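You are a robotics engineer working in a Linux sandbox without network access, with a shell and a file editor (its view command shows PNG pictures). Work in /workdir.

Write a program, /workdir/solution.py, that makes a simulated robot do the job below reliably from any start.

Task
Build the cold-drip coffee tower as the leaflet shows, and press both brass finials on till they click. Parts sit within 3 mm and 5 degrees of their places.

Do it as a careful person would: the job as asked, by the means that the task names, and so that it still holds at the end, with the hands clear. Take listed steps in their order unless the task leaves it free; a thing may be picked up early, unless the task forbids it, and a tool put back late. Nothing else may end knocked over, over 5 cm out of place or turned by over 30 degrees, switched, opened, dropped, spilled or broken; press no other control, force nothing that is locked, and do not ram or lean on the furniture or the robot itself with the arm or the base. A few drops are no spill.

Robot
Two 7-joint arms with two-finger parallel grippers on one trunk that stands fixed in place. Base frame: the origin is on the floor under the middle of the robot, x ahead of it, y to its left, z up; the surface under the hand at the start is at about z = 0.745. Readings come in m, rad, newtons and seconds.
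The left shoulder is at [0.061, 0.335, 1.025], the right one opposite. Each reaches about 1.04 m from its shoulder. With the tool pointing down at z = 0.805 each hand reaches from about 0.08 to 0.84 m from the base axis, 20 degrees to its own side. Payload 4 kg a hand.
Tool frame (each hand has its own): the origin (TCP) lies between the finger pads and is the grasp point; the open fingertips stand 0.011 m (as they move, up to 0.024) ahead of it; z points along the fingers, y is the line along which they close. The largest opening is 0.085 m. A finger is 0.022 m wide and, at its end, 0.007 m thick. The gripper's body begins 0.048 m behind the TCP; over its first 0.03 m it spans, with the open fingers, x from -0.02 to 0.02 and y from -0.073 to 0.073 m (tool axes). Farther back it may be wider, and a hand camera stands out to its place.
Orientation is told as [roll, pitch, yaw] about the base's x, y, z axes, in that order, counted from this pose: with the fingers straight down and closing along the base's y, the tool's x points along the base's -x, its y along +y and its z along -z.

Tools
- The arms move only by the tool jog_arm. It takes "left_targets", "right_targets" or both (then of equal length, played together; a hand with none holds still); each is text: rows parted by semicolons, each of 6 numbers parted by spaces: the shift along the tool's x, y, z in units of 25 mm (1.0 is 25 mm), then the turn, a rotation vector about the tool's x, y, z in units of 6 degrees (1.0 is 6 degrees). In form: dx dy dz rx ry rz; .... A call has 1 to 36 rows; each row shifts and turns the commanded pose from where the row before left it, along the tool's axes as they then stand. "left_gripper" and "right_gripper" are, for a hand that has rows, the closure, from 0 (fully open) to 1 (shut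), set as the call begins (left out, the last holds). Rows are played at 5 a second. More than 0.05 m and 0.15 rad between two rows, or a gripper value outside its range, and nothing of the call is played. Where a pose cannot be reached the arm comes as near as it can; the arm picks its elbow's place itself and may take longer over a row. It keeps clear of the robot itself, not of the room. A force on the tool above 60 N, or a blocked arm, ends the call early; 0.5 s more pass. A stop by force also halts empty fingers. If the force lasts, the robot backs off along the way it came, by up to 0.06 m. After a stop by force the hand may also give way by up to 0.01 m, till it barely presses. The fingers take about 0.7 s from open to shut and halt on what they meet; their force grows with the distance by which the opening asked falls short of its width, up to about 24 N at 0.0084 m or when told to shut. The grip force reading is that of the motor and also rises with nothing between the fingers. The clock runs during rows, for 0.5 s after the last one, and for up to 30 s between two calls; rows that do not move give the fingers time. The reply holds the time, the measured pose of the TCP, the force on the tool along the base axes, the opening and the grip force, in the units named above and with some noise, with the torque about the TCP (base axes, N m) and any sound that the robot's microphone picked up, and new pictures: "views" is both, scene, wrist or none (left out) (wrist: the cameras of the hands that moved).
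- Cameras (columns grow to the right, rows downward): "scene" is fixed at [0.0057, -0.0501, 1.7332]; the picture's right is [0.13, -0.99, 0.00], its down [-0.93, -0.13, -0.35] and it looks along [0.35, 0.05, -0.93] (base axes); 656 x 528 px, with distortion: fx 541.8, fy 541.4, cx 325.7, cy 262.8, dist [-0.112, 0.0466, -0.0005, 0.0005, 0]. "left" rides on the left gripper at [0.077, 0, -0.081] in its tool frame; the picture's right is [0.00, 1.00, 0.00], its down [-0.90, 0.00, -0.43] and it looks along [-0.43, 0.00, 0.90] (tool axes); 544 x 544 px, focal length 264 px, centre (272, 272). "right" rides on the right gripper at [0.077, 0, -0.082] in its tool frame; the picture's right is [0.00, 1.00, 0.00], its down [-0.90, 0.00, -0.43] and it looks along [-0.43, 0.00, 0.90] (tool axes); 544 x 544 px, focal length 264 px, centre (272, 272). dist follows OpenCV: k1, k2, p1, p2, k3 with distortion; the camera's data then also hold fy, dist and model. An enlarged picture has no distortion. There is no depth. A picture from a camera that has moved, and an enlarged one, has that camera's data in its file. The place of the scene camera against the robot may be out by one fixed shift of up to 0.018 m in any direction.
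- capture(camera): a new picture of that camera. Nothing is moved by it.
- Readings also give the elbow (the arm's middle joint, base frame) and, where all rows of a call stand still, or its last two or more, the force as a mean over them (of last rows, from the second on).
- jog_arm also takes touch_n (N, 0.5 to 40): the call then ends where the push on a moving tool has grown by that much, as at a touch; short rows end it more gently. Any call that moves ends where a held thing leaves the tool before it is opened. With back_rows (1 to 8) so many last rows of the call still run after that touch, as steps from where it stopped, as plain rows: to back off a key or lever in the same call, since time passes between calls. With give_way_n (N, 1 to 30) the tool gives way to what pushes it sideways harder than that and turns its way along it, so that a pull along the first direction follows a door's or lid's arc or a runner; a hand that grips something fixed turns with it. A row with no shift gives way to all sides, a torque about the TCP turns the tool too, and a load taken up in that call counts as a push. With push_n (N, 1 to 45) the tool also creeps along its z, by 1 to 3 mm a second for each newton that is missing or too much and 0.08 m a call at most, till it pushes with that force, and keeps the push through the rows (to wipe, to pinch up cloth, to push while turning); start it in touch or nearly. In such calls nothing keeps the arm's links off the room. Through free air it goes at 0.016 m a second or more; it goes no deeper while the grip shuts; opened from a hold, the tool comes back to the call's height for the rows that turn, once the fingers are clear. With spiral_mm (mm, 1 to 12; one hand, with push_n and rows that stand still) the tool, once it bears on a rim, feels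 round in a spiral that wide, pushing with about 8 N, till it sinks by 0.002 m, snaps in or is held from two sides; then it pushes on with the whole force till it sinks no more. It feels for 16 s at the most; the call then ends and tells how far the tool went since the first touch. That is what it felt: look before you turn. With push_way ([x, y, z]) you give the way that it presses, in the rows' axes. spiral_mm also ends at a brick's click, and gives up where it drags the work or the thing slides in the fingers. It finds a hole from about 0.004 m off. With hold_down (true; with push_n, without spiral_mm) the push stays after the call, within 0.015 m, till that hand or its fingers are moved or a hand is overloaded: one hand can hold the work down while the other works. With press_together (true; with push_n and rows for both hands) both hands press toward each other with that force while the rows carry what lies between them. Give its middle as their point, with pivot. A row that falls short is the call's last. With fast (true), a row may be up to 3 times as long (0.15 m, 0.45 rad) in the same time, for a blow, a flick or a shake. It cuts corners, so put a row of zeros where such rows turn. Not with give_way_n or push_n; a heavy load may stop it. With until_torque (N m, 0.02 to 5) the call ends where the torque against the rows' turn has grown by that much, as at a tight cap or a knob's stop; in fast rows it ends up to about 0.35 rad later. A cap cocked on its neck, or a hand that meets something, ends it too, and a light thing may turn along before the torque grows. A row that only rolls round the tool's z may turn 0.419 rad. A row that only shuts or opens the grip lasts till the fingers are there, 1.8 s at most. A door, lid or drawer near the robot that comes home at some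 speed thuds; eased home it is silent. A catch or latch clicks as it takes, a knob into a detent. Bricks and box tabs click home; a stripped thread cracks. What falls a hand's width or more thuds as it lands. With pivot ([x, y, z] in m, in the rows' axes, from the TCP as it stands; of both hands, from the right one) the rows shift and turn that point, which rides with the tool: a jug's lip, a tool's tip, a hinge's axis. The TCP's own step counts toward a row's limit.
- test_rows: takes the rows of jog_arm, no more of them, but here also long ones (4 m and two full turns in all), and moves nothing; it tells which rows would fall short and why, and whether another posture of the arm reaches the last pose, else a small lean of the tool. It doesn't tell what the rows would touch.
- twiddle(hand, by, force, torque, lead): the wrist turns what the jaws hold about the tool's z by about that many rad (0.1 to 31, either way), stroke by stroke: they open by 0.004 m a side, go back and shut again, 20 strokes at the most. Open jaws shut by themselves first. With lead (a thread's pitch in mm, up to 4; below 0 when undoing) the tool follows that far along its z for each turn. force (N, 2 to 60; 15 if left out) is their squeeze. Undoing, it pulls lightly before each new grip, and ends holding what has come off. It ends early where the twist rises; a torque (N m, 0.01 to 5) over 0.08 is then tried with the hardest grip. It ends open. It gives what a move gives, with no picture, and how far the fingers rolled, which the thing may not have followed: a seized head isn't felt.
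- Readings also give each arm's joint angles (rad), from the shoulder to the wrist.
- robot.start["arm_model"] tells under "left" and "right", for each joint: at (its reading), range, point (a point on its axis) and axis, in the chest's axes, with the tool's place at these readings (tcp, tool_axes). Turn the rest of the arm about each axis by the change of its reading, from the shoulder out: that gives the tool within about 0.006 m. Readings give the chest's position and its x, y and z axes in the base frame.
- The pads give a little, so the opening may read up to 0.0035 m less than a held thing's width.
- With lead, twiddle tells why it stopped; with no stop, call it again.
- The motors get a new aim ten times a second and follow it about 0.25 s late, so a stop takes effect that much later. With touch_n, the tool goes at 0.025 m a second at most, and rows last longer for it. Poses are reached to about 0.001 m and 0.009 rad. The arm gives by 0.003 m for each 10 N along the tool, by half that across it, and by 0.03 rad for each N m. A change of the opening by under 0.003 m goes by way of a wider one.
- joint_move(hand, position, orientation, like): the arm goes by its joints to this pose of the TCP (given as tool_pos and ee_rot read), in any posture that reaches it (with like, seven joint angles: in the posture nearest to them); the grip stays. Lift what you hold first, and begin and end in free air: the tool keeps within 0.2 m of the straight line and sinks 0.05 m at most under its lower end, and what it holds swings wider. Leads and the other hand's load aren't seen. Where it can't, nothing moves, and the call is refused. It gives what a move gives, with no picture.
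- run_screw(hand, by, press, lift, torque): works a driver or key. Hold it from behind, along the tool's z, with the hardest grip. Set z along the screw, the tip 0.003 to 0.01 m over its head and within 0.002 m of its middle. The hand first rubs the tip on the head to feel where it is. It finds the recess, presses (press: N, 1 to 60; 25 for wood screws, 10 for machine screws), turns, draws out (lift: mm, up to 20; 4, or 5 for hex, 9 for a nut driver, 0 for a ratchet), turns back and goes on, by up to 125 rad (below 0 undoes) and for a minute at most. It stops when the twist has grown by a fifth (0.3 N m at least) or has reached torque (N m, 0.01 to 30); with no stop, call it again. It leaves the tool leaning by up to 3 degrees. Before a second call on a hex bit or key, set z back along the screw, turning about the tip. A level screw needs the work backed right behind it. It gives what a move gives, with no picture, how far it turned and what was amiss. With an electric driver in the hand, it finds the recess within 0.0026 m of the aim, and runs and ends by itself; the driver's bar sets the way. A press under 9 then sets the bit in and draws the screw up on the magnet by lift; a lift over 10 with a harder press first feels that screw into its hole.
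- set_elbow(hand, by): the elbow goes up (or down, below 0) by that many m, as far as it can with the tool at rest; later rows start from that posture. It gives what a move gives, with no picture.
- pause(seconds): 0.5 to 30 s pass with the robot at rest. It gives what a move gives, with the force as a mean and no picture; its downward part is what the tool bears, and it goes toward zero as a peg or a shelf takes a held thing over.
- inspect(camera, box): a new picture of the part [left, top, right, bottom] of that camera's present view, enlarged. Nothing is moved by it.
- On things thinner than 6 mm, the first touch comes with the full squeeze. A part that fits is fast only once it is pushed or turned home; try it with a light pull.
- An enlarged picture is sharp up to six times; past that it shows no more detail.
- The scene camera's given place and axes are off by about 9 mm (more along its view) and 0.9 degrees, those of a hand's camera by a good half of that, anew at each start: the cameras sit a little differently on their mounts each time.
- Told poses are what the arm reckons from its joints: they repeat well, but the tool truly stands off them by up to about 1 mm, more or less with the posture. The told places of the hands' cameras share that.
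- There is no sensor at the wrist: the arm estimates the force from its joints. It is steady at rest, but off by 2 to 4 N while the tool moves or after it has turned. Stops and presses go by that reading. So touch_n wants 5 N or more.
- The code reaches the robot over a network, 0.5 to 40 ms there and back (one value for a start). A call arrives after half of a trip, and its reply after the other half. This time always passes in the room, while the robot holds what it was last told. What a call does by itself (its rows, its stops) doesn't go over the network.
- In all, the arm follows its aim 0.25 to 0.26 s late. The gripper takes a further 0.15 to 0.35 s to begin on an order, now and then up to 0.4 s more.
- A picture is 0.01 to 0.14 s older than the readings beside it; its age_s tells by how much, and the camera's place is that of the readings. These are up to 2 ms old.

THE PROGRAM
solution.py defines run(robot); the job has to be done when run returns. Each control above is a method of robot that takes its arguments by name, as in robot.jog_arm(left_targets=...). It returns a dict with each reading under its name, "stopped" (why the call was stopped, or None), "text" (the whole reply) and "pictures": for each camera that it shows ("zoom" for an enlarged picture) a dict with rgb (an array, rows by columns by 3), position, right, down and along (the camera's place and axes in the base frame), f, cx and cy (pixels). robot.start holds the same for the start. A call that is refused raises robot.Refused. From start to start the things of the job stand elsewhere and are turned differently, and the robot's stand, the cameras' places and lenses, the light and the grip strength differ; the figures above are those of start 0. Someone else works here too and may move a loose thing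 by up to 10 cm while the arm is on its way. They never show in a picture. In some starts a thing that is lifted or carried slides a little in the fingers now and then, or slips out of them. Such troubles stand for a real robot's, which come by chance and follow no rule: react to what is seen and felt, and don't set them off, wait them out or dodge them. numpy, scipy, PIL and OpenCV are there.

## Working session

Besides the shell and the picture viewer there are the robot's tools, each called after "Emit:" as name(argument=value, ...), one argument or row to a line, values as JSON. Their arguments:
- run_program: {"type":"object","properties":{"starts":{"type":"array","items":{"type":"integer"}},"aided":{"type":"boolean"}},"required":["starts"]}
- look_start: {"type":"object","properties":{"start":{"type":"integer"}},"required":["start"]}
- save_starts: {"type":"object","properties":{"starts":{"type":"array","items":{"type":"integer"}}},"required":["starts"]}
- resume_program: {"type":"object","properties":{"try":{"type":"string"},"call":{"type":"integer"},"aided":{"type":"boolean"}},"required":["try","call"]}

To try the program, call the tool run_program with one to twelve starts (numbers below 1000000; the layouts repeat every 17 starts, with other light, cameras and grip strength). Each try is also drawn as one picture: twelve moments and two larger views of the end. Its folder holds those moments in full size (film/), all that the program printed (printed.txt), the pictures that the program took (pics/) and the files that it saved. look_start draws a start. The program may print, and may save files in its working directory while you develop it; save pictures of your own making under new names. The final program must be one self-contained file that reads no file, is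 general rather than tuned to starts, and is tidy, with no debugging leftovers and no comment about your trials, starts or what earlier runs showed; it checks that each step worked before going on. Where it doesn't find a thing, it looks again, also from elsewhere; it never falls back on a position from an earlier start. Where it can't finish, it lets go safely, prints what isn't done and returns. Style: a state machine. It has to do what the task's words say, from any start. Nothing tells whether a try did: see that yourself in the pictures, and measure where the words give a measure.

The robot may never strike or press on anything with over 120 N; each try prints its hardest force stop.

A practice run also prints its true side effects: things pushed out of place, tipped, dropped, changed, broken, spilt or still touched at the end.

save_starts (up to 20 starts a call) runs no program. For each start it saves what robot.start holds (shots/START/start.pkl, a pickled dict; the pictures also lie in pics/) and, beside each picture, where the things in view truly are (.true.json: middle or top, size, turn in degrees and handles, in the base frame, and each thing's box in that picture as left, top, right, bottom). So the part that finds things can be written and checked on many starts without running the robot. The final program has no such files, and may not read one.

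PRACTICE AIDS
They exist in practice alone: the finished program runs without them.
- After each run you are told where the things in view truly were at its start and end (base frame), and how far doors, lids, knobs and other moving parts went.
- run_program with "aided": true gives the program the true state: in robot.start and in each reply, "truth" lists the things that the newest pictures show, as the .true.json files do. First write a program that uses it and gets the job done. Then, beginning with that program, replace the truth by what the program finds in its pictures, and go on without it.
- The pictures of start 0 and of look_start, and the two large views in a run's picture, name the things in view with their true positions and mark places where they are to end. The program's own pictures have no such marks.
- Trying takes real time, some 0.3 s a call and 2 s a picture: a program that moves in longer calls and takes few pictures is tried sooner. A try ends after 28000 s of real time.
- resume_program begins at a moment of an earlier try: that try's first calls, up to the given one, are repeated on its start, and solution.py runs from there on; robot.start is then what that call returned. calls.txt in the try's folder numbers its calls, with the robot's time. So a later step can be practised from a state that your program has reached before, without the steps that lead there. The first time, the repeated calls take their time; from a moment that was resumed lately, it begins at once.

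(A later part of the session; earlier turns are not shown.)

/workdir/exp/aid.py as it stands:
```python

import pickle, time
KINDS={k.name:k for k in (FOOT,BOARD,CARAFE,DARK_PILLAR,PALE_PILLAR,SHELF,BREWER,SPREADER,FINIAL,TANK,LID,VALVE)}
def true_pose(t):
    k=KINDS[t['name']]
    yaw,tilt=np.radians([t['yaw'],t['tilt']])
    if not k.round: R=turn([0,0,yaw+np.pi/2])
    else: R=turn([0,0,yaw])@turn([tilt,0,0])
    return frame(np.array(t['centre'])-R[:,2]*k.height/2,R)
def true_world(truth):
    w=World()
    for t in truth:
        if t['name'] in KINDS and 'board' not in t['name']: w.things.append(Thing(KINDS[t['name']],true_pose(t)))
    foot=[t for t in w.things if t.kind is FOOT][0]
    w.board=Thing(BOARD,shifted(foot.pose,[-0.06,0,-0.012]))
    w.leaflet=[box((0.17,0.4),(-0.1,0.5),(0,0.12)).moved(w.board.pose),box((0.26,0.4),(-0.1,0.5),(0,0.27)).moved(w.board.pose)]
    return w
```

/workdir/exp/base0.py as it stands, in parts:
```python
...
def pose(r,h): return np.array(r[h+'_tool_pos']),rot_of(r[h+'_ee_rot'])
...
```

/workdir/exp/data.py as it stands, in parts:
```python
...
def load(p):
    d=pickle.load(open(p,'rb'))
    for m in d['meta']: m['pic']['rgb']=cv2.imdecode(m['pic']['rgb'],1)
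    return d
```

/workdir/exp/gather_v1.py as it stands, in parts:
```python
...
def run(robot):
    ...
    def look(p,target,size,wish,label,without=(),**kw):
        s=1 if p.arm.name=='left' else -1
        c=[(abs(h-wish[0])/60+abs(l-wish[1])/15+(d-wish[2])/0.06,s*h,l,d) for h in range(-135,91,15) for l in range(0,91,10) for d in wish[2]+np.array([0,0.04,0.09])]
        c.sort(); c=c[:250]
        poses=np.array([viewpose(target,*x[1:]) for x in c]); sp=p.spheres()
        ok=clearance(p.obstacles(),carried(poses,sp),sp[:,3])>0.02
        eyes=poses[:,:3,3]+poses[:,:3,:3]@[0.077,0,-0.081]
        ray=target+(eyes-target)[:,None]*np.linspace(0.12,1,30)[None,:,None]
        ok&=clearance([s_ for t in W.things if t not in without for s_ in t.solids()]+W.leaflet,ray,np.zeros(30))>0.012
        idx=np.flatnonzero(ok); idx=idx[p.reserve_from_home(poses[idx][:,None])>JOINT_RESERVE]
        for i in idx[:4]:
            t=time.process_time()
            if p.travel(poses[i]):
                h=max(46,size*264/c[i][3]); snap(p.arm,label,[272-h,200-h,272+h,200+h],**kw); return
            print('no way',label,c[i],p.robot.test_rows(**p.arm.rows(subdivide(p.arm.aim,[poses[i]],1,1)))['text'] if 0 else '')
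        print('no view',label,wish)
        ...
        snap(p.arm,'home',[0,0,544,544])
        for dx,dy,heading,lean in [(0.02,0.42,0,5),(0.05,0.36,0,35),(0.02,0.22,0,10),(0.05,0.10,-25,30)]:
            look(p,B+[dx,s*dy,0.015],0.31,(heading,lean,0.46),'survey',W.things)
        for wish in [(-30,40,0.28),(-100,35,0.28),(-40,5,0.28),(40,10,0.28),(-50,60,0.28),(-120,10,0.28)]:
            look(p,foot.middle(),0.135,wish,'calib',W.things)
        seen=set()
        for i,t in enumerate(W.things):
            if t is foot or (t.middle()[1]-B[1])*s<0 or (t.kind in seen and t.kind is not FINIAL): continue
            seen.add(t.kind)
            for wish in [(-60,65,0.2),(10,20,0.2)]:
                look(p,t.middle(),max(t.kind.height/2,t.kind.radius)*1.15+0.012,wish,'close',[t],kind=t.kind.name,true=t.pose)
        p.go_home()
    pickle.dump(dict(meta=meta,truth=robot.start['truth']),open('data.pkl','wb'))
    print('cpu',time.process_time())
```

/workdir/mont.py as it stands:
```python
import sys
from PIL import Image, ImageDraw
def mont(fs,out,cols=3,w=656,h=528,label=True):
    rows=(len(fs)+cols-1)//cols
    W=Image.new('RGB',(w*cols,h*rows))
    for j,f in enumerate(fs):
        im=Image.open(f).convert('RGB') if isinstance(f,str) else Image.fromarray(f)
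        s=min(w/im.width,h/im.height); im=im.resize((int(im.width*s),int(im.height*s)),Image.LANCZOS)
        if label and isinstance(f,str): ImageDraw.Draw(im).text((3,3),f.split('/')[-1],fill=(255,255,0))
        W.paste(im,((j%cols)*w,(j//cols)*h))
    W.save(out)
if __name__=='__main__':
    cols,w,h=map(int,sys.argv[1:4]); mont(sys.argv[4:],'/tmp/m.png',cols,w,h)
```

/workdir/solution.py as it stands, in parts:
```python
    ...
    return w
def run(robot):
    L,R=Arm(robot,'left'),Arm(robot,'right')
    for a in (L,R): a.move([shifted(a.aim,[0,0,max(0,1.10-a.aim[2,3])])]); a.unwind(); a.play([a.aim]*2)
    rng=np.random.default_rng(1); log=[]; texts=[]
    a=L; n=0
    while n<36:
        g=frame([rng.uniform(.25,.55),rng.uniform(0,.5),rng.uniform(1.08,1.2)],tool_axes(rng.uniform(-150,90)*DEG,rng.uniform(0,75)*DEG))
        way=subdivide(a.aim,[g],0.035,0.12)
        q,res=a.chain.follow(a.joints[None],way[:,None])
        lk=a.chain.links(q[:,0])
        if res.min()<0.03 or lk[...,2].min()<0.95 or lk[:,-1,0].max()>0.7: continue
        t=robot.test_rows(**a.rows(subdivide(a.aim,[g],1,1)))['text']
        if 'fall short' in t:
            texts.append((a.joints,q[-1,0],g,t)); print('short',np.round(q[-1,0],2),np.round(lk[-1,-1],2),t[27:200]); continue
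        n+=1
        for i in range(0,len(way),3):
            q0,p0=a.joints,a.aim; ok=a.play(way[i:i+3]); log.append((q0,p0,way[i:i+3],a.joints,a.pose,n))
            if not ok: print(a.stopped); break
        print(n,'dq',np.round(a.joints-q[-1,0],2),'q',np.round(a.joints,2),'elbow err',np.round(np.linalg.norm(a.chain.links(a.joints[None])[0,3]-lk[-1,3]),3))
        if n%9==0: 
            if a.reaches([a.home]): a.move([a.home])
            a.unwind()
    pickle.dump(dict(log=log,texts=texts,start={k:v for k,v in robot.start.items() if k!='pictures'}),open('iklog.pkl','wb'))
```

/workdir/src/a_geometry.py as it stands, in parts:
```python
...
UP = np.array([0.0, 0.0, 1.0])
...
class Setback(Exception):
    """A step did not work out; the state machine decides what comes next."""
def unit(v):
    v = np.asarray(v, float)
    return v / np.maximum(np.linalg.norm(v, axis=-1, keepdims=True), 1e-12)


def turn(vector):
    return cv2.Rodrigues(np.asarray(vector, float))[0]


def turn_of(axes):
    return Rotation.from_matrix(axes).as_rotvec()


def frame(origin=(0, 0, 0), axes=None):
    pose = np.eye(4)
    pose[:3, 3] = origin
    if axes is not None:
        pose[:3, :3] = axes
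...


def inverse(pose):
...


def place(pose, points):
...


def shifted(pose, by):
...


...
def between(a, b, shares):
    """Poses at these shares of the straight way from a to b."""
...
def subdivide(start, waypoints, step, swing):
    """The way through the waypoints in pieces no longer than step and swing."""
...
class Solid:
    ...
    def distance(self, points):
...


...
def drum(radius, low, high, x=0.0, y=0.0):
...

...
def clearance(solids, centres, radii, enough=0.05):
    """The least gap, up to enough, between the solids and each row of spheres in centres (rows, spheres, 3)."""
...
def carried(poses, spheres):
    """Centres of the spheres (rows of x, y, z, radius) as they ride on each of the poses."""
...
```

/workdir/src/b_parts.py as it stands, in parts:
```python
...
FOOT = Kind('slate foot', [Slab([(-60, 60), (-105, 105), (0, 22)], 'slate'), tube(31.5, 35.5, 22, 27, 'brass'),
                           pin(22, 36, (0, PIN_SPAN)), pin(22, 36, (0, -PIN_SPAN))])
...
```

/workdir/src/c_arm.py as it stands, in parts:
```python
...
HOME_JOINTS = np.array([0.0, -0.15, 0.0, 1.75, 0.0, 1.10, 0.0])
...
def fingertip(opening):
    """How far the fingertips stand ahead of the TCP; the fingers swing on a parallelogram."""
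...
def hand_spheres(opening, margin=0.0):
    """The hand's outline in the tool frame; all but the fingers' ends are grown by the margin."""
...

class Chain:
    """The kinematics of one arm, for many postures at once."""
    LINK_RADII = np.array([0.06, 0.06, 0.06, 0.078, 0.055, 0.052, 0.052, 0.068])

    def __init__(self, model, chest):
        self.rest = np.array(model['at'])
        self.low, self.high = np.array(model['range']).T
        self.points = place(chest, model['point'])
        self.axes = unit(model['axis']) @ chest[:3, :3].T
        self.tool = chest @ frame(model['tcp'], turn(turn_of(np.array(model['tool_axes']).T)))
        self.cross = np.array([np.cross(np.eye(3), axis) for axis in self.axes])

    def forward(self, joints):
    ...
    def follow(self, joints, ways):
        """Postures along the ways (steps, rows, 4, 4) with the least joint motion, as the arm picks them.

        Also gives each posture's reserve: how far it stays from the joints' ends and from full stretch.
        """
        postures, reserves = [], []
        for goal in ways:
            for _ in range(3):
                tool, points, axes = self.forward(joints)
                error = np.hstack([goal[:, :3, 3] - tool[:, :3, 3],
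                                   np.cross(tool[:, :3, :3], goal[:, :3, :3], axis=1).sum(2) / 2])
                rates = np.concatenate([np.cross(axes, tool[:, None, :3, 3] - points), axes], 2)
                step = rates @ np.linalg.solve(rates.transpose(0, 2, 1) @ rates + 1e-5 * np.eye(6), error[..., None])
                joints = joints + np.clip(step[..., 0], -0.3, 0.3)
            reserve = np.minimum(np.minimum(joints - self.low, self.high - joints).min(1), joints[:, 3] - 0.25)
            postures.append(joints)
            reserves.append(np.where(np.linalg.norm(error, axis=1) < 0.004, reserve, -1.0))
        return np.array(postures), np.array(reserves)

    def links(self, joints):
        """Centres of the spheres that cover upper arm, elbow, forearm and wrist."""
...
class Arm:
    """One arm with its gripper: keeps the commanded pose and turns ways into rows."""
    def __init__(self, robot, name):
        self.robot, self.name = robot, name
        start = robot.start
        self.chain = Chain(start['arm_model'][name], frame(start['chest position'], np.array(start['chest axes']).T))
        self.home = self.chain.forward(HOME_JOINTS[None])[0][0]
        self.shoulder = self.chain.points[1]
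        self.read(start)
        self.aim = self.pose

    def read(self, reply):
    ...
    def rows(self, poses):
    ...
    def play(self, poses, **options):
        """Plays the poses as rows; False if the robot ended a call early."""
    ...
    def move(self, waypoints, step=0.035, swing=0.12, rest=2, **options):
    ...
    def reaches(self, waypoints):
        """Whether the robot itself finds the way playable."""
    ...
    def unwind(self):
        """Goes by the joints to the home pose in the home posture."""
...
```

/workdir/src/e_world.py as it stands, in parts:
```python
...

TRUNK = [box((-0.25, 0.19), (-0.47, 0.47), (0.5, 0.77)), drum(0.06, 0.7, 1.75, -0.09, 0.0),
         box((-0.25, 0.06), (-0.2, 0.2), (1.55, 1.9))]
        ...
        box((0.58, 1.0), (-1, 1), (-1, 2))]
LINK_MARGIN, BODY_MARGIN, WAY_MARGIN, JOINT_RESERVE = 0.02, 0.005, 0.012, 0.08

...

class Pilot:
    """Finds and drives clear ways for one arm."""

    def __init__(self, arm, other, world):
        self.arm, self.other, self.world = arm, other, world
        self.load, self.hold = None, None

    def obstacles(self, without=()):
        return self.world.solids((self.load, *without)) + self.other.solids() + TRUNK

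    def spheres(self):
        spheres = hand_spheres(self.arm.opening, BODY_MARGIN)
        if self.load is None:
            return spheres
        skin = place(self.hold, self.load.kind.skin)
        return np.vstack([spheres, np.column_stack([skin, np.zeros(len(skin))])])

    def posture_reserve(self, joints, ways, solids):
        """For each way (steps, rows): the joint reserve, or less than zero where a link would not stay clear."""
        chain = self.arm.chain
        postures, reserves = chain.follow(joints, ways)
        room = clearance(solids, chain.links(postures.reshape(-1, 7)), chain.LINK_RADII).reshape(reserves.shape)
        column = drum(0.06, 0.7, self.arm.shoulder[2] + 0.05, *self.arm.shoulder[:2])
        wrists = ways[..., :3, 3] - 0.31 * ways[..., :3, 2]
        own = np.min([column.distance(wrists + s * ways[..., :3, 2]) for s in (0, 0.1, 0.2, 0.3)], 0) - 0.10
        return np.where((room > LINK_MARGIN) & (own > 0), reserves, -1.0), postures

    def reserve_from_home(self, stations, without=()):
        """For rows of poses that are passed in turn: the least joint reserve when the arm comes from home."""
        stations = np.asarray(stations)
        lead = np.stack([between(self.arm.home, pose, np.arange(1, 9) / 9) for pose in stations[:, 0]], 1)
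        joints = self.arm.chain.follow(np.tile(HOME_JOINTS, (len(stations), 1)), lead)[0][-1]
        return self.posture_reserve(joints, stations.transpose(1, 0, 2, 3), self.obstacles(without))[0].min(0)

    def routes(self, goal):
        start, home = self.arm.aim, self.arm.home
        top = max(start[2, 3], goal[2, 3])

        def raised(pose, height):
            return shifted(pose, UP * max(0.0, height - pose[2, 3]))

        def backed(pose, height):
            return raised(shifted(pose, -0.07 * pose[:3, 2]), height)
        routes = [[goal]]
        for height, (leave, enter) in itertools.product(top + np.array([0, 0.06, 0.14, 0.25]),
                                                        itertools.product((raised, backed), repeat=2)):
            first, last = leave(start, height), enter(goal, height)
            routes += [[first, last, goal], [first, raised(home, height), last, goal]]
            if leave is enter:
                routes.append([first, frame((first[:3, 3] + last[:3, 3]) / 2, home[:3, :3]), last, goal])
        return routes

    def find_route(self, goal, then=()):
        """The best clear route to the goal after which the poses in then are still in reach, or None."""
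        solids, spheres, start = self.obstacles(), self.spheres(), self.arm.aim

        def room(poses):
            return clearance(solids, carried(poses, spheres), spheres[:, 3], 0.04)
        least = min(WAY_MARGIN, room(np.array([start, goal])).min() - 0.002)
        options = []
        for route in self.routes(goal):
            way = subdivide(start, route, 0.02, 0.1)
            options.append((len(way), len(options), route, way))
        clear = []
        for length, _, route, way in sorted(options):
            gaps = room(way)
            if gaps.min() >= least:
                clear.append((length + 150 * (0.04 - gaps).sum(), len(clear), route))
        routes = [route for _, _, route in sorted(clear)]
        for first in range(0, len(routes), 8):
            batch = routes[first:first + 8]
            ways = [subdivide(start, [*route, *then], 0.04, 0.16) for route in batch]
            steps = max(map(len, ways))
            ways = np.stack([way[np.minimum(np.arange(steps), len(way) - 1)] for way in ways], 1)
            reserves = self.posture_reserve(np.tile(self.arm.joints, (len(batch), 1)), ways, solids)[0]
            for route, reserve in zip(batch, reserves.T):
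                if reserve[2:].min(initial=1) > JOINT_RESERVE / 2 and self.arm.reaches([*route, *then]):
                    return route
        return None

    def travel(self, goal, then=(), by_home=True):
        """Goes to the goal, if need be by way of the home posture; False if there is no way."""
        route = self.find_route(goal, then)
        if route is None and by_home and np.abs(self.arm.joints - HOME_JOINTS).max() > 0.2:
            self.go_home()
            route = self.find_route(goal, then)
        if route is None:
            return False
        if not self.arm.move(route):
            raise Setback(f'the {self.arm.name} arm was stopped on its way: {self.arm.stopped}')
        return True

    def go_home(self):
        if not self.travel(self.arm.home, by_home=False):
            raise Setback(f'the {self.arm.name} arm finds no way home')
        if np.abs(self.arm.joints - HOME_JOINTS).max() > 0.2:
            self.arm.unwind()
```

```bash
cd /workdir && grep short runs/007_start4/printed.txt | cut -c1-220; cat src/a_geometry.py src/b_parts.py src/c_arm.py - > /tmp/t.py <<'E'
import pickle
np.set_printoptions(precision=2,suppress=True,linewidth=200)
d=pickle.load(open('/workdir/runs/007_start4/iklog.pkl','rb'))
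class R: start=d['start']
a=Arm(R,'left')
for q0,p0,way,q1,p1,n in d['log']:
    q,_=a.chain.follow(q0[None],subdivide(p0,way,0.01,0.03)[:,None])
    dq=q1-q[-1,0]
    if np.abs(dq).max()>0.045:
        lk=a.chain.links(q1[None])[0]
        print(n,'q0',q0,'step',q1-q0,'dq',dq,'elbow',lk[3],'wr',lk[7])
E
python3 /tmp/t.py
```

```text
3 q0 [-0.04  0.   -0.21  1.65  0.18  1.27 -0.55] step [ 0.27  0.1   0.03 -0.06  0.2   0.01 -0.62] dq [ 0.11 -0.01  0.13  0.   -0.02 -0.01  0.02] elbow [0.1  0.33 1.44] wr [0.38 0.19 1.4 ]
5 q0 [ 0.33 -0.1  -0.4   1.79  0.12  0.91 -0.  ] step [-0.35  0.03 -0.51 -0.01  0.31  0.05 -0.63] dq [-0.36 -0.01 -0.31 -0.01 -0.04 -0.02  0.05] elbow [0.02 0.34 1.44] wr [0.22 0.09 1.39]
5 q0 [-0.02 -0.07 -0.91  1.78  0.43  0.96 -0.63] step [ 0.21  0.17 -0.1  -0.06  0.38  0.3  -0.68] dq [ 0.04 -0.01  0.05  0.   -0.01 -0.01  0.01] elbow [0.1  0.33 1.44] wr [0.2  0.04 1.38]
7 q0 [ 0.23  0.75 -1.15  0.73  0.75  1.86 -0.24] step [-0.7  -0.26 -0.14  0.56 -0.4  -0.49  0.4 ] dq [ 0.02 -0.13  0.23  0.01 -0.2  -0.08  0.15] elbow [0.23 0.43 1.4 ] wr [0.46 0.21 1.44]
11 q0 [-0.67 -0.68 -1.31  1.77  0.25  1.24 -1.35] step [-0.28  0.22 -0.74 -0.13  0.42  0.12 -0.43] dq [-0.15  0.33 -0.55 -0.    0.45  0.19 -0.44] elbow [-0.06  0.18  1.4 ] wr [ 0.09 -0.08  1.31]
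11 q0 [-0.95 -0.46 -2.05  1.64  0.67  1.36 -1.78] step [-0.19  0.03 -0.32 -0.04  0.13  0.06 -0.09] dq [-0.16  0.09 -0.28  0.01  0.13  0.09 -0.12] elbow [-0.03  0.17  1.4 ] wr [ 0.08 -0.1   1.3 ]
13 q0 [-0.85  0.05 -2.3   2.21  1.34  1.35 -2.08] step [-0.03  0.4  -0.13  0.16  0.24 -0.03  0.22] dq [-0.05 -0.01 -0.02  0.   -0.   -0.04  0.  ] elbow [0.16 0.48 1.41] wr [0.11 0.2  1.28]
14 q0 [-0.77  1.42 -2.57  1.74  0.87  1.61  0.1 ] step [-0.32 -0.12 -0.    0.1  -0.14  0.06 -0.07] dq [-0.07 -0.03  0.06  0.01 -0.03 -0.07  0.07] elbow [0.23 0.7  1.14] wr [0.3  0.49 1.37]
14 q0 [-1.09  1.3  -2.57  1.84  0.73  1.68  0.03] step [-0.39 -0.12  0.04  0.05 -0.12  0.06  0.12] dq [-0.15 -0.07  0.12 -0.   -0.05 -0.12  0.18] elbow [0.08 0.72 1.19] wr [0.23 0.52 1.38]
14 q0 [-1.48  1.18 -2.53  1.89  0.62  1.74  0.15] step [-0.12 -0.03  0.01  0.01 -0.01  0.03  0.05] dq [-0.05 -0.02  0.03 -0.   -0.02 -0.04  0.06] elbow [0.03 0.71 1.2 ] wr [0.21 0.52 1.38]
16 q0 [-1.84  0.4  -2.75  2.15  0.73  0.67 -1.05] step [-0.03 -0.07 -0.09 -0.06  0.02  0.23 -0.36] dq [ 0.1   0.    0.06  0.    0.05  0.03 -0.06] elbow [0.   0.45 1.42] wr [0.16 0.19 1.36]
16 q0 [-1.87  0.33 -2.84  2.09  0.75  0.9  -1.41] step [ 0.16 -0.07  0.13 -0.1  -0.03  0.24 -0.27] dq [ 0.23  0.01  0.16 -0.    0.06  0.05 -0.07] elbow [0.03 0.43 1.43] wr [0.18 0.16 1.38]
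16 q0 [-1.91 -0.04 -2.36  1.69  0.29  1.5  -1.93] step [-0.13 -0.03 -0.06 -0.03 -0.04  0.04 -0.02] dq [-0.08  0.01 -0.1  -0.    0.01  0.   -0.02] elbow [0.06 0.29 1.44] wr [0.35 0.17 1.4 ]
17 q0 [-2.05 -0.08 -2.41  1.66  0.25  1.54 -1.94] step [ 0.25 -0.04 -0.1   0.02  0.15 -0.01 -0.11] dq [ 0.04 -0.    0.06  0.   -0.01 -0.    0.01] elbow [0.06 0.27 1.44] wr [0.29 0.07 1.38]
17 q0 [-1.79 -0.12 -2.51  1.68  0.4   1.52 -2.05] step [ 0.2  -0.11 -0.06 -0.02  0.13  0.   -0.01] dq [ 0.04 -0.01  0.05 -0.   -0.01 -0.    0.02] elbow [0.05 0.23 1.43] wr [ 0.21 -0.02  1.35]
17 q0 [-1.59 -0.23 -2.58  1.65  0.53  1.52 -2.06] step [ 0.16 -0.12 -0.03 -0.03  0.12 -0.02  0.06] dq [ 0.04 -0.01  0.05 -0.   -0.02 -0.01  0.02] elbow [0.02 0.19 1.42] wr [ 0.14 -0.08  1.31]
18 q0 [-1.39 -0.38 -2.61  1.61  0.7   1.49 -1.97] step [ 0.19  0.43  0.08  0.29  0.06 -0.05  0.14] dq [ 0.12  0.    0.11 -0.01  0.    0.01 -0.  ] elbow [0.05 0.35 1.45] wr [0.11 0.06 1.36]
19 q0 [-0.04 -0.15 -0.03  1.75 -0.01  1.1   0.01] step [ 0.28 -0.02  0.48  0.01 -0.19  0.03  0.57] dq [ 0.28 -0.02  0.22  0.01  0.07 -0.02 -0.06] elbow [-0.01  0.35  1.44] wr [0.3  0.41 1.43]
19 q0 [ 0.24 -0.17  0.45  1.76 -0.2   1.13  0.58] step [ 0.27  0.05  0.49 -0.06 -0.18  0.16  0.56] dq [ 0.27 -0.04  0.22  0.01  0.06 -0.03 -0.05] elbow [0.02 0.36 1.44] wr [0.31 0.48 1.43]
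21 q0 [ 0.88  0.02  0.4   1.74 -0.37  1.17  1.06] step [ 0.03 -0.21 -0.08  0.17  0.25 -0.22 -0.47] dq [ 0.05 -0.    0.04  0.01  0.01 -0.   -0.01] elbow [0.02 0.4  1.44] wr [0.27 0.21 1.39]
23 q0 [-0.09 -0.15 -0.34  1.73  0.32  1.   -0.62] step [ 0.28 -0.13  0.38  0.15 -0.25 -0.11  0.53] dq [ 0.14 -0.01  0.09  0.01  0.07 -0.01 -0.08] elbow [-0.05  0.36  1.43] wr [0.26 0.3  1.42]
33 q0 [ 0.09 -0.13  0.11  1.8  -0.53  1.24  1.63] step [ 0.03 -0.15  0.02  0.19 -0.07 -0.27 -0.21] dq [ 0.08 -0.    0.05  0.    0.03 -0.02 -0.02] elbow [-0.05  0.35  1.43] wr [0.26 0.34 1.38]
36 q0 [-1.08 -0.65 -0.1   2.14 -0.34  1.    0.44] step [ 0.1  -0.12 -0.23  0.02 -0.01  0.02 -0.26] dq [ 0.1   0.02 -0.    0.    0.08 -0.05 -0.12] elbow [-0.11  0.09  1.33] wr [0.13 0.28 1.37]
36 q0 [-0.98 -0.77 -0.33  2.16 -0.35  1.02  0.18] step [ 0.05 -0.05 -0.26 -0.05 -0.05  0.01 -0.23] dq [ 0.07  0.04 -0.02 -0.    0.07 -0.04 -0.09] elbow [-0.13  0.08  1.31] wr [0.16 0.21 1.36]
36 q0 [-0.93 -0.82 -0.59  2.1  -0.4   1.03 -0.04] step [ 0.03  0.03 -0.29 -0.11  0.02 -0.04 -0.27] dq [ 0.09  0.08 -0.05 -0.01  0.13 -0.06 -0.15] elbow [-0.13  0.1   1.32] wr [0.18 0.13 1.35]
36 q0 [-0.91 -0.79 -0.89  2.   -0.38  0.99 -0.31] step [-0.05  0.09 -0.34 -0.15  0.12 -0.06 -0.29] dq [ 0.07  0.13 -0.11 -0.01  0.22 -0.07 -0.21] elbow [-0.11  0.11  1.34] wr [0.2  0.05 1.34]
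36 q0 [-0.96 -0.7  -1.23  1.84 -0.26  0.93 -0.6 ] step [-0.19  0.1  -0.43 -0.2   0.21 -0.02 -0.28] dq [-0.01  0.15 -0.2  -0.    0.29 -0.04 -0.26] elbow [-0.05  0.11  1.37] wr [ 0.23 -0.03  1.33]
```

```bash
cd /workdir && python3 - <<'E'
import re
s=open('src/c_arm.py').read()
s=s.replace("""    LINK_RADII = np.array([0.06, 0.06, 0.06, 0.078, 0.055, 0.052, 0.052, 0.068])
""","""    LINK_RADII = np.array([0.06, 0.06, 0.06, 0.078, 0.055, 0.052, 0.052, 0.068])
    END_MARGINS = np.array([0.3, 0.15, 0.3, 0.05, 0.3, 0.05, 0.15])
""")
s=s.replace("""            reserve = np.minimum(np.minimum(joints - self.low, self.high - joints).min(1), joints[:, 3] - 0.25)
""","""            to_ends = np.minimum(joints - self.low, self.high - joints) - self.END_MARGINS
            reserve = np.minimum(to_ends.min(1), joints[:, 3] - 0.3)
""")
open('src/c_arm.py','w').write(s)
s=open('src/e_world.py').read()
s=s.replace("drum(0.06, 0.7, 1.75, -0.09, 0.0)","drum(0.11, 0.7, 1.75, -0.09, 0.0)")
s=s.replace("LINK_MARGIN, BODY_MARGIN, WAY_MARGIN, JOINT_RESERVE = 0.02, 0.005, 0.012, 0.08","LINK_MARGIN, BODY_MARGIN, WAY_MARGIN = 0.025, 0.005, 0.012")
s=s[:s.index("class Pilot:")]+'''class Pilot:
    """Finds and drives clear ways for one arm, with or without a part in its hand."""

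    def __init__(self, arm, other, world):
        self.arm, self.other, self.world = arm, other, world
        self.load, self.hold = None, None
        self.trail = []

    def obstacles(self, without=()):
        return self.world.solids((self.load, *without)) + self.other.solids() + TRUNK

    def spheres(self):
        spheres = hand_spheres(self.arm.opening, BODY_MARGIN)
        if self.load is None:
            return spheres
        skin = place(self.hold, self.load.kind.skin)
        return np.vstack([spheres, np.column_stack([skin, np.zeros(len(skin))])])

    def slack(self, joints, ways, solids):
        """How freely the arm passes each pose of the ways (steps, rows): 1 is ample, under 0 is too tight."""
        chain = self.arm.chain
        postures, reserves = chain.follow(joints, ways)
        room = clearance(solids, chain.links(postures.reshape(-1, 7)), chain.LINK_RADII, 0.15).reshape(reserves.shape)
        column = drum(0.06, 0.7, self.arm.shoulder[2] + 0.05, *self.arm.shoulder[:2])
        own = np.min([column.distance(ways[..., :3, 3] - back * ways[..., :3, 2]) for back in (0, 0.1, 0.2, 0.31)], 0)
        return np.min([reserves / 0.45, (room - LINK_MARGIN) / 0.1, (own - 0.1) / 0.1, np.ones_like(own)], 0)

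    def slack_from_home(self, stations, without=()):
        """For rows of poses that are passed in turn: the least slack when the arm comes from home."""
        stations = np.asarray(stations)
        if not len(stations):
            return np.zeros(0)
        lead = np.stack([between(self.arm.home, pose, np.arange(1, 11) / 10) for pose in stations[:, 0]], 1)
        joints = self.arm.chain.follow(np.tile(HOME_JOINTS, (len(stations), 1)), lead)[0][-1]
        return self.slack(joints, stations.transpose(1, 0, 2, 3), self.obstacles(without)).min(0)

    def route_slack(self, routes, solids):
        """The least slack on each route from here on; a tight spot at the very start does not count."""
        ways = [subdivide(self.arm.aim, [self.arm.aim, *route], 0.035, 0.14) for route in routes]
        steps = np.arange(max(map(len, ways)))
        ways = np.stack([way[np.minimum(steps, len(way) - 1)] for way in ways], 1)
        slack = self.slack(np.tile(self.arm.joints, (len(routes), 1)), ways, solids)
        allowance = np.maximum(0, 0.1 - slack[0]) * (steps < 8)[:, None]
        return (slack + allowance).min(0)

    def routes(self, goal):
        start, home = self.arm.aim, self.arm.home
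        top = max(start[2, 3], goal[2, 3])

        def raised(pose, height):
            return shifted(pose, UP * max(0.0, height - pose[2, 3]))

        def backed(pose, height):
            return raised(shifted(pose, -0.07 * pose[:3, 2]), height)
        routes = [[goal]]
        for height, (leave, enter) in itertools.product(top + np.array([0, 0.06, 0.14, 0.25]),
                                                        itertools.product((raised, backed), repeat=2)):
            first, last = leave(start, height), enter(goal, height)
            routes += [[first, last, goal], [first, raised(home, height), last, goal]]
            if leave is enter:
                routes.append([first, frame((first[:3, 3] + last[:3, 3]) / 2, home[:3, :3]), last, goal])
        if goal is home and len(self.trail) < 20:
            routes.append(self.trail[::-1] + [home])
        return routes

    def find_route(self, goal, then=()):
        """The best clear route to the goal after which the poses in then are still in reach, or None."""
        solids, spheres, start = self.obstacles(), self.spheres(), self.arm.aim

        def room(poses):
            return clearance(solids, carried(poses, spheres), spheres[:, 3], 0.04)
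        least = min(WAY_MARGIN, room(np.array([start, goal])).min() - 0.002)
        ways = sorted(((subdivide(start, route, 0.02, 0.1), route) for route in self.routes(goal)),
                      key=lambda pair: len(pair[0]))
        options = []
        for first in range(0, len(ways), 6):
            gaps = [(room(way), route) for way, route in ways[first:first + 6]]
            clear = [(len(g) + 150 * (0.04 - g).sum(), route) for g, route in gaps if g.min() >= least]
            slacks = self.route_slack([[*route, *then] for _, route in clear], solids) if clear else []
            options += [(cost + 60 * (1 - slack), route) for (cost, route), slack in zip(clear, slacks) if slack > 0]
            if options and min(cost for cost, _ in options) < len(ways[min(first + 6, len(ways) - 1)][0]) + 30:
                break
        options.sort(key=lambda option: option[0])
        return next((route for _, route in options[:5] if self.arm.reaches([*route, *then])), None)

    def drive(self, route, then=()):
        """Follows the route in short stretches; False as soon as the real posture makes the rest too tight."""
        way, solids = list(subdivide(self.arm.aim, route, 0.035, 0.12)), self.obstacles()
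        self.trail += [self.arm.aim, *route[:-1]]
        while way:
            slack = self.route_slack([[*way, *then]], solids)[0]
            if slack < -0.1:
                return False
            count = 30 if slack > 0.8 else 6
            stretch, way = way[:count], way[count:]
            if not self.arm.play(stretch + ([] if way else stretch[-1:] * 2)):
                raise Setback(f'the {self.arm.name} arm was stopped on its way: {self.arm.stopped}')
        return True

    def travel(self, goal, then=(), by_home=True):
        """Goes to the goal, if need be by way of the home posture; False if there is no way."""
        for _ in range(3):
            route = self.find_route(goal, then)
            if route is not None and self.drive(route, then):
                return True
            if route is None:
                if not by_home or self.at_home():
                    break
                self.go_home()
        return False

    def at_home(self):
        return np.abs(self.arm.joints - HOME_JOINTS).max() < 0.15

    def go_home(self):
        if not self.at_home() and not self.travel(self.arm.home, by_home=False):
            self.arm.move([shifted(self.arm.aim, UP * np.clip(1.2 - self.arm.aim[2, 3], 0.05, 0.3))], touch_n=15)
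        if not self.at_home():
            self.arm.unwind()
        self.trail = []
'''
open('src/e_world.py','w').write(s)
s=open('exp/gather_v1.py').read()
s=s[s.index('def run(robot)'):]
s=s.replace("idx=np.flatnonzero(ok); idx=idx[p.reserve_from_home(poses[idx][:,None])>JOINT_RESERVE]",
"idx=np.flatnonzero(ok); sl=p.slack_from_home(poses[idx][:,None]); cost=np.array([x[0] for x in c])[idx]+2*(1-sl); idx=idx[np.argsort(cost)][sl[np.argsort(cost)]>0.1]")
s=s.replace("print('no way',label,c[i],p.robot.test_rows(**p.arm.rows(subdivide(p.arm.aim,[poses[i]],1,1)))['text'] if 0 else '')","print('no way',label,np.round(c[i],2))")
s=s.replace("            seen.add(t.kind)\n","            seen.add(t.kind); p.go_home()\n")
open('exp/gather.py','w').write(s)
E
cat src/a_geometry.py src/b_parts.py src/c_arm.py src/e_world.py exp/aid.py exp/gather.py > solution.py
```

```text
(no output)
```

Emit:
run_program(
  starts=[16,13],
  aided=true,
)

```text
start 16: the program ran to its end; ended at 353 s after 285 calls; force stops 0; side effects: none; picture: runs/008_start16/film.png
truly, at the start (base frame, m): carafe middle [0.28, 0.324, 0.807], turned -154.0 degrees; long dark pillar middle [0.49, 0.245, 0.832], turned -90.0 degrees; short pale pillar middle [0.49, -0.135, 0.82], turned -90.0 degrees; tower shelf middle [0.285, 0.15, 0.774], turned -90.0 degrees; long dark pillar middle [0.49, 0.185, 0.832], turned -90.0 degrees; short pale pillar middle [0.49, -0.195, 0.82], turned -90.0 degrees; tower shelf middle [0.285, -0.1, 0.774], turned -90.0 degrees; short brew cylinder middle [0.423, 0.44, 0.77], turned -1.0 degrees; drip spreader middle [0.503, 0.363, 0.77], turned 102.0 degrees; tall water tank middle [0.38, -0.453, 0.775], turned 5.0 degrees; tank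 lid middle [0.306, -0.344, 0.761], turned -56.0 degrees; drip valve rod middle [0.285, -0.265, 0.816], turned -90.0 degrees; brass finial middle [0.213, -0.208, 0.756], turned -95.0 degrees; brass finial middle [0.353, -0.091, 0.769], turned 174.0 degrees; drip tower leaflet middle [0.689, 0.242, 0.878], turned -95.0 degrees; slate foot middle [0.445, 0.025, 0.775], turned -90.0 degrees
truly, at the end (base frame, m): carafe middle [0.28, 0.324, 0.807], turned -154.0 degrees; long dark pillar middle [0.49, 0.245, 0.832], turned -90.0 degrees; short pale pillar middle [0.49, -0.135, 0.82], turned -90.0 degrees; tower shelf middle [0.285, 0.15, 0.774], turned -90.0 degrees; long dark pillar middle [0.49, 0.185, 0.832], turned -90.0 degrees; short pale pillar middle [0.49, -0.195, 0.82], turned -90.0 degrees; tower shelf middle [0.285, -0.1, 0.774], turned -90.0 degrees; short brew cylinder middle [0.423, 0.44, 0.77], turned -1.0 degrees; drip spreader middle [0.503, 0.363, 0.77], turned 102.0 degrees; tall water tank middle [0.38, -0.453, 0.775], turned 5.0 degrees; tank lid middle [0.306, -0.344, 0.761], turned -56.0 degrees; drip valve rod middle [0.285, -0.265, 0.816], turned -90.0 degrees; brass finial middle [0.213, -0.208, 0.756], turned -95.0 degrees; brass finial middle [0.353, -0.091, 0.769], turned 174.0 degrees; drip tower leaflet middle [0.689, 0.242, 0.878], turned -95.0 degrees
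no way close [ 0.08 15.   20.    0.2 ]
no view close (-60, 65, 0.2)
no way close [  0.83 -60.    20.     0.2 ]
no view close (-60, 65, 0.2)
cpu 25.906652797

start 13: the program ran to its end; ended at 326 s after 247 calls; force stops 0; side effects: none; picture: runs/008_start13/film.png
truly, at the start (base frame, m): carafe middle [0.319, 0.202, 0.807], turned -99.0 degrees; long dark pillar middle [0.49, 0.145, 0.832], turned -90.0 degrees; short pale pillar middle [0.49, -0.235, 0.82], turned -90.0 degrees; tower shelf middle [0.285, 0.05, 0.774], turned -90.0 degrees; long dark pillar middle [0.49, 0.085, 0.832], turned -90.0 degrees; short pale pillar middle [0.49, -0.295, 0.82], turned -90.0 degrees; tower shelf middle [0.285, -0.2, 0.774], turned -90.0 degrees; short brew cylinder middle [0.364, 0.301, 0.782], turned -176.0 degrees; drip spreader middle [0.434, 0.075, 0.77], turned -169.0 degrees; tall water tank middle [0.384, -0.3, 0.816], turned -113.0 degrees; tank lid middle [0.395, -0.439, 0.762], turned 44.0 degrees; drip valve rod middle [0.285, -0.365, 0.816], turned -90.0 degrees; brass finial middle [0.571, -0.147, 0.757], turned -65.0 degrees; brass finial middle [0.552, -0.34, 0.757], turned -98.0 degrees; drip tower leaflet middle [0.699, 0.09, 0.878], turned -83.0 degrees; slate foot middle [0.445, -0.075, 0.775], turned -90.0 degrees
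truly, at the end (base frame, m): carafe middle [0.319, 0.202, 0.807], turned -99.0 degrees; long dark pillar middle [0.49, 0.145, 0.832], turned -90.0 degrees; short pale pillar middle [0.49, -0.235, 0.82], turned -90.0 degrees; tower shelf middle [0.285, 0.05, 0.774], turned -90.0 degrees; long dark pillar middle [0.49, 0.085, 0.832], turned -90.0 degrees; short pale pillar middle [0.49, -0.295, 0.82], turned -90.0 degrees; tower shelf middle [0.285, -0.2, 0.774], turned -90.0 degrees; short brew cylinder middle [0.364, 0.301, 0.782], turned -176.0 degrees; drip spreader middle [0.434, 0.075, 0.77], turned -169.0 degrees; tall water tank middle [0.384, -0.3, 0.816], turned -113.0 degrees; tank lid middle [0.395, -0.439, 0.762], turned 44.0 degrees; drip valve rod middle [0.285, -0.365, 0.816], turned -90.0 degrees; brass finial middle [0.571, -0.147, 0.757], turned -65.0 degrees; brass finial middle [0.552, -0.34, 0.757], turned -98.0 degrees
no view close (-60, 65, 0.2)
no view close (-60, 65, 0.2)
no view close (10, 20, 0.2)
cpu 21.818264997
```

```bash
cd /workdir && cat > src/d_vision.py <<'E'


# ---------------------------------------------------------------- pictures and model fitting

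def nudge(values):
    """A pose from three shifts and a rotation vector."""
    return frame(values[:3], turn(values[3:6]))


def blocked(solids, points, eye):
    """Which of the points a solid hides from the eye."""
    hidden = np.zeros(len(points), bool)
    if not len(points):
        return hidden
    middle = points.mean(0)
    extent = np.linalg.norm(points - middle, axis=1).max()
    sight = middle + np.linspace(0, 1, 12)[:, None] * (eye - middle)
    for solid in solids:
        if solid.distance(sight).min() > extent + np.linalg.norm(eye - middle) / 20:
            continue
        start = (points - solid.pose[:3, 3]) @ solid.pose[:3, :3]
        ray = (eye - points) @ solid.pose[:3, :3] + 1e-9
        half = np.array(solid.half) - 0.0004
        flats = half if len(half) == 3 else half[[0, 0, 1]]
        ends = (np.array([-flats, flats])[:, None] - start) / ray
        enter, leave = ends.min(0).max(1), ends.max(0).min(1)
        if len(half) == 2:
            a, b = (ray[:, :2] ** 2).sum(1), (ray[:, :2] * start[:, :2]).sum(1)
            root = np.sqrt(np.maximum(b * b - a * ((start[:, :2] ** 2).sum(1) - half[0] ** 2), 0))
            enter, leave = np.maximum(enter, (-b - root) / a), np.minimum(leave, (-b + root) / a)
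        hidden |= (leave > np.maximum(enter, 0) + 1e-6) & (enter < 1)
    return hidden


def ring(at, radius, height, spacing):
    """Points round a level circle, and their outward directions."""
    angles = np.linspace(0, 2 * np.pi, max(8, int(2 * np.pi * radius / spacing)), endpoint=False)
    outward = np.column_stack([np.cos(angles), np.sin(angles), 0 * angles])
    return np.array([*at, height]) + radius * outward, outward


def stations(a, b, spacing):
    count = max(1, round(np.linalg.norm(b - a) / spacing))
    return a + (np.arange(count)[:, None] + 0.5) / count * (b - a)


def lathe_edges(lathe, eye, spacing):
    """The rims that face the eye, and the two contour lines of each wall."""
    corners, glass = lathe.profile, lathe.colour == 'glass'
    runs = unit(np.diff(corners, axis=0))
    closed = np.allclose(corners[0], corners[-1])
    for i, (radius, height) in enumerate(corners[:len(corners) - closed]):
        faces = [runs[j] for j in (i - 1, i) if (0 <= j or closed) and j < len(runs)]
        if radius == 0 or (len(faces) == 2 and faces[0] @ faces[1] > 0.9):
            continue
        points, outward = ring(lathe.at, radius, height, spacing)
        facing = [((dz * outward - dr * UP) * (eye - points)).sum(1) > 0 for dr, dz in faces]
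        convex = faces[0][0] * faces[-1][1] - faces[0][1] * faces[-1][0] >= 0
        seen = (np.any if convex else np.all)(facing, 0) | glass
        yield points[seen], np.cross(UP, outward[seen])
    offset = eye[:2] - lathe.at
    for a, b, (dr, dz) in zip(corners, corners[1:], runs):
        cosine = (a[0] + dr / dz * (eye[2] - a[1])) / (np.hypot(*offset) + 1e-9) if dz > 0 else 2
        for side in (-1, 1) if abs(cosine) < 1 else ():
            angle = np.arctan2(offset[1], offset[0]) + side * np.arccos(cosine)
            ends = [np.array([lathe.at[0] + r * np.cos(angle), lathe.at[1] + r * np.sin(angle), z]) for r, z in (a, b)]
            points = stations(*ends, spacing)
            yield points, np.tile(unit(ends[1] - ends[0]), (len(points), 1))


def slab_edges(slab, eye, spacing):
    facing = np.column_stack([eye < slab.spans[:, 0], eye > slab.spans[:, 1]])
    for along, first, second in itertools.product(range(3), range(2), range(2)):
        i, j = (along + 1) % 3, (along + 2) % 3
        if facing[i, first] or facing[j, second]:
            ends = np.zeros((2, 3))
            ends[:, along], ends[:, i], ends[:, j] = slab.spans[along], slab.spans[i, first], slab.spans[j, second]
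            points = stations(*ends, spacing)
            yield points, np.tile(np.eye(3)[along], (len(points), 1))


def outline(kind, eye, spacing):
    """Points on the edges of a kind that show from the eye, with their directions; all in the part's frame."""
    edges = [edge for lathe in kind.lathes for edge in lathe_edges(lathe, eye, spacing)]
    edges += [edge for slab in kind.slabs for edge in slab_edges(slab, eye, spacing)]
    for x, y, height, radius in kind.holes:
        if (eye[2] - height) * (height - kind.height / 2) > 0:
            points, outward = ring((x, y), radius, height, spacing / 2)
            edges.append((points, np.cross(UP, outward)))
    points, directions = (np.concatenate(column) for column in zip(*edges))
    seen = ~blocked(kind.opaque, points, eye)
    return points[seen], directions[seen]


class Lens:
    """What is learnt about a hand camera: how it really sits on its mount, and what it takes for grey."""

    def __init__(self):
        self.seat = np.eye(4)
        self.grey = np.zeros(2)


class View:
    """A picture of a hand camera, as lightness and two colour channels (red - green, green - blue, all in logs)."""

    def __init__(self, picture, lens, tool, covers):
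        axes = np.column_stack([picture['right'], picture['down'], picture['along']])
        self.told, self.lens, self.tool = frame(picture['position'], turn(turn_of(axes))), lens, tool
        self.f, self.centre = picture['f'], np.array([picture['cx'], picture['cy']]) - 0.5
        logs = np.log(cv2.GaussianBlur(np.asarray(picture['rgb'], np.float32), (0, 0), 0.9) + 12)
        self.image = cv2.transform(logs, np.array([[0.3, 0.5, 0.2], [1, -1, 0], [0, 1, -1]], np.float32))
        self.noise = float(np.median(np.linalg.norm(self.image[:, 2:] - self.image[:, :-2], axis=2))) / 2
        self.free = np.ones(self.image.shape[:2], np.uint8)
        for corners in covers:
            seen = place(inverse(self.pose) @ tool, corners)
            seen[:, 2] = np.maximum(seen[:, 2], 0.01)
            cv2.fillConvexPoly(self.free, cv2.convexHull(self.pixels(seen).astype(np.int32)), 0)

    @property
    def pose(self):
        return self.told @ self.lens.seat

    def pixels(self, seen):
        """Pixels of points that are given in the camera's frame."""
        return self.f * seen[..., :2] / np.maximum(seen[..., 2:], 1e-3) + self.centre

    def project(self, points):
        return self.pixels(place(inverse(self.pose), points))

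    def shows(self, pixels):
        column, row = np.rint(np.moveaxis(pixels, -1, 0)).astype(int)
        height, width = self.free.shape
        inside = (column > 2) & (column < width - 3) & (row > 2) & (row < height - 3)
        return inside & (self.free[row.clip(0, height - 1), column.clip(0, width - 1)] > 0)

    def edges(self, kind, relative, spacing, blockers):
        """The visible edge points of a part at this pose in the camera's frame, their pixels and normals."""
        points, directions = outline(kind, inverse(relative)[:3, 3], spacing)
        seen = place(relative, points)
        pixels = self.pixels(seen)
        run = (self.pixels(seen + 1e-4 * directions @ relative[:3, :3].T) - pixels) * seen[:, 2:] / self.f / 1e-4
        keep = self.shows(pixels) & (np.linalg.norm(run, axis=1) > 0.25)
        keep[keep] = ~blocked(blockers, place(self.pose, seen[keep]), self.pose[:3, 3])
        return points[keep], pixels[keep], unit(run[keep]) @ [[0, 1], [-1, 0]]

    def crossings(self, pixels, normals, span):
        """Offsets (pixels) and strengths (0 to 1) of the clearest edges along each normal."""
        steps = np.arange(-span - 2, span + 3.0)
        grid = (pixels[:, None, None] + steps[:, None, None] * normals[:, None, None] +
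                np.arange(-4, 5, 2.0)[:, None] * (normals @ [[0, 1], [-1, 0]])[:, None, None]).astype(np.float32)
        profile = cv2.remap(self.image, grid.reshape(len(pixels), -1, 2), None, cv2.INTER_LINEAR,
                            borderMode=cv2.BORDER_REPLICATE).reshape(*grid.shape[:3], 3).mean(2)
        slope = np.linalg.norm(profile[:, 2:] - profile[:, :-2], axis=2) / 2
        before, peak, after = slope[:, :-2], slope[:, 1:-1], slope[:, 2:]
        offsets = steps[2:-2] + (before - after) / np.minimum(2 * (before + after - 2 * peak), -1e-9)
        excess = np.maximum(peak - 0.8 * self.noise, 0)
        strengths = np.where((peak >= before) & (peak > after), excess / (excess + 1.5 * self.noise + 0.002), 0)
        best = np.argsort(-strengths, axis=1)[:, :5]
        return np.take_along_axis(offsets, best, 1), np.take_along_axis(strengths, best, 1)


def fit(kind, views, relative, spread, reaches, blockers=(), start=None):
    """Fits parameters so that the kind's edges fall on edges in the views.

    relative(parameters, view) is the part's pose in that camera's frame; spread says how far each parameter
    may lie from zero. Gives the parameters and the support: the share of the edges that were found in place.
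    """
    spread = np.asarray(spread, float)
    values = np.zeros(len(spread)) if start is None else np.array(start, float)
    spacing, support = np.clip(kind.radius / 12, 0.001, 0.004), 0.0
    for reach in reaches:
        rows = []
        for view in views:
            points, pixels, normals = view.edges(kind, relative(values, view), spacing, blockers)
            if len(points) < 5:
                continue
            scale = place(relative(values, view), points)[:, 2:] / view.f
            rates = [((view.pixels(place(relative(values + step, view), points)) - pixels) * normals).sum(1) / 1e-5
                     for step in 1e-5 * np.eye(len(values))]
            offsets, strengths = view.crossings(pixels, normals, int(2.5 * reach / scale.mean()) + 3)
            rows.append((np.column_stack(rates) * scale, offsets * scale, strengths, np.maximum(reach, 0.8 * scale)))
        if not rows:
            return values, 0.0
        rates, offsets, strengths, width = (np.concatenate(column) for column in zip(*rows))
        change = np.zeros(len(values))
        for _ in range(6):
            pull = strengths ** 2 * np.exp(-0.5 * ((offsets - (rates @ change)[:, None]) / width) ** 2)
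            total = pull.sum(1)
            weighted = rates.T * (total / (total + 0.15) / width[:, 0] ** 2 / 8)
            change = np.linalg.solve(weighted @ rates + np.diag(spread ** -2.0),
                                     weighted @ ((pull * offsets).sum(1) / (total + 1e-9)) - values / spread ** 2)
        values = values + change
        miss = (offsets - (rates @ change)[:, None]) / np.maximum(width, 0.0005)
        support = float((strengths * np.exp(-0.5 * miss ** 2)).max(1).mean())
    return values, support
E
cat >> src/c_arm.py <<'E'
E
python3 - <<'E'
s=open('/workdir/src/c_arm.py').read()
s=s.replace('''class Chain:''','''def hand_covers(opening, margin=0.002):
    """Convex pieces (corners in the tool frame) that cover what the hand hides from its own camera."""
    half, tip = opening / 2, fingertip(opening)
    pieces = [((-0.02, 0.02), (-0.044, 0.044), (-0.085, -0.048))]
    for side in (-1, 1):
        pieces += [((-0.011, 0.011), sorted((side * half, side * (half + 0.014))), (tip - 0.04, tip)),
                   ((-0.02, 0.02), sorted((side * min(half, 0.013), side * (half + 0.035))), (-0.085, tip - 0.05)),
                   ((-0.02, 0.02), sorted((side * half, side * (half + 0.028))), (tip - 0.06, tip - 0.037))]
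    return [np.array(list(itertools.product(*[(a - margin, b + margin) for a, b in spans]))) for spans in pieces]


class Chain:''')
open('/workdir/src/c_arm.py','w').write(s)
E
cat > exp/dev.py <<'E'
import glob,sys,pickle,time
sys.path.insert(0,'/workdir')
for _f in sorted(glob.glob('/workdir/src/*.py'))+['/workdir/exp/aid.py']: exec(compile(open(_f).read(),_f,'exec'))
from mont import mont
np.set_printoptions(precision=2,suppress=True,linewidth=200)
def load(p):
    d=pickle.load(open(p,'rb')); d['lens']={'left':Lens(),'right':Lens()}
    for m in d['meta']:
        m['pic']['rgb']=cv2.imdecode(m['pic']['rgb'],1)
        m['view']=View(m['pic'],d['lens'][m['hand']],m['tool'],hand_covers(m['opening'],0.005)); m['view'].rgb=m['pic']['rgb']
    d['world']=true_world(d['truth'])
    return d
def overlay(view,items,up=1,gain=1.4,spacing=0.002,crop=None):
    im=cv2.resize(np.clip(view.rgb*gain,0,255).astype('u1'),None,fx=up,fy=up,interpolation=cv2.INTER_CUBIC)
    for kind,pose in items:
        _,px,_=view.edges(kind,inverse(view.pose)@pose,spacing,[])
        for u,v in px: cv2.circle(im,(int(((u+.5)*up-.5)*16),int(((v+.5)*up-.5)*16)),12,(255,0,255),-1,cv2.LINE_AA,4)
    return im
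E
cat > exp/calib.py <<'E'
exec(open('/workdir/exp/dev.py').read())
def calibrate(d,verbose=True):
    foot=[t for t in d['world'].things if t.kind is FOOT][0]
    for h in ('left','right'):
        V=[m['view'] for m in d['meta'] if m['hand']==h and m['label']=='calib']
        rel=lambda p,v: inverse(v.told@nudge(p[:6]))@foot.pose@nudge(p[6:])
        t=time.time()
        p,s=fit(FOOT,V,rel,[.005]*3+[.01]*3+[.003,.003,.002,1e-4,1e-4,.02],[.006,.004,.002,.001,.0005,.0005])
        d['lens'][h].seat=nudge(p[:6])
        if verbose:
            print(h,p*1000,round(s,2),round(time.time()-t,2))
            for v in V:
                q,s=fit(FOOT,[v],lambda q,v: inverse(v.pose)@foot.pose@nudge(p[6:])@nudge(np.r_[q[:3],0,0,q[3]]),[.005]*3+[.02],[.001,.0005,.0003]); print('   ',q*1000,round(s,2))
if __name__=='__main__':
    for f in sys.argv[1:]:
        d=load(f); calibrate(d)
    foot=[t for t in d['world'].things if t.kind is FOOT][0]
    mont([overlay(m['view'],[(FOOT,foot.pose)],2)[200:900,100:1000] for m in d['meta'] if m['label']=='calib'][7:11:3],'/tmp/m.png',2,900,700)
E
python3 exp/calib.py runs/008_start13/data.pkl runs/008_start16/data.pkl
```

```text
left [ 0.88  5.2  -4.34  3.94  0.69 10.71  0.01  1.1  -3.31 -0.   -0.   -6.09] 0.63 0.54
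    [-0.02 -0.19  0.33 -0.77] 0.67
    [-0.26 -0.46 -1.17  2.01] 0.59
    [ 0.21  0.37 -0.36  0.25] 0.72
    [-0.02  0.09  0.55 -0.2 ] 0.73
    [-0.38  0.07 -0.04  0.68] 0.65
    [ 0.32 -0.26  0.13  0.33] 0.71
right [ 1.7  -2.14 -0.34  9.78  1.05  0.72 -0.32 -0.29 -1.75 -0.   -0.   -0.77] 0.63 0.45
    [ 0.19 -0.17 -0.    0.14] 0.61
    [ 0.11  0.3  -0.43  0.34] 0.68
    [ 0.07 -0.1   0.18 -0.67] 0.67
    [0.03 0.04 0.26 0.25] 0.69
    [-0.07  0.1   0.02  0.22] 0.61
    [-0.28 -0.08 -0.23  0.51] 0.67
left [-2.56 -1.95  5.98  0.71 -0.32 -1.95  0.18  1.13 -2.25 -0.   -0.   -0.94] 0.58 0.26
    [-0.59 -0.23 -0.14 -1.47] 0.61
    [0.52 0.15 0.04 0.87] 0.58
    [-0.2   0.37 -0.74  1.01] 0.69
    [ 0.16 -0.    0.13 -0.21] 0.69
    [ 0.17  0.25  0.2  -0.75] 0.59
    [-0.05 -0.35  0.55 -0.98] 0.67
right [-1.27  4.48 -4.96 18.07  1.58 -3.46 -0.72 -0.23 -1.11 -0.   -0.    5.38] 0.67 0.28
    [-0.14 -0.05 -0.31  0.53] 0.66
    [-0.16  0.55 -0.49  1.19] 0.7
    [ 0.03  0.08  0.15 -1.19] 0.7
    [ 0.07 -0.14  0.39 -0.9 ] 0.74
    [-0.26  0.09 -0.32  1.67] 0.66
    [ 0.4   0.02  0.22 -1.78] 0.71
```

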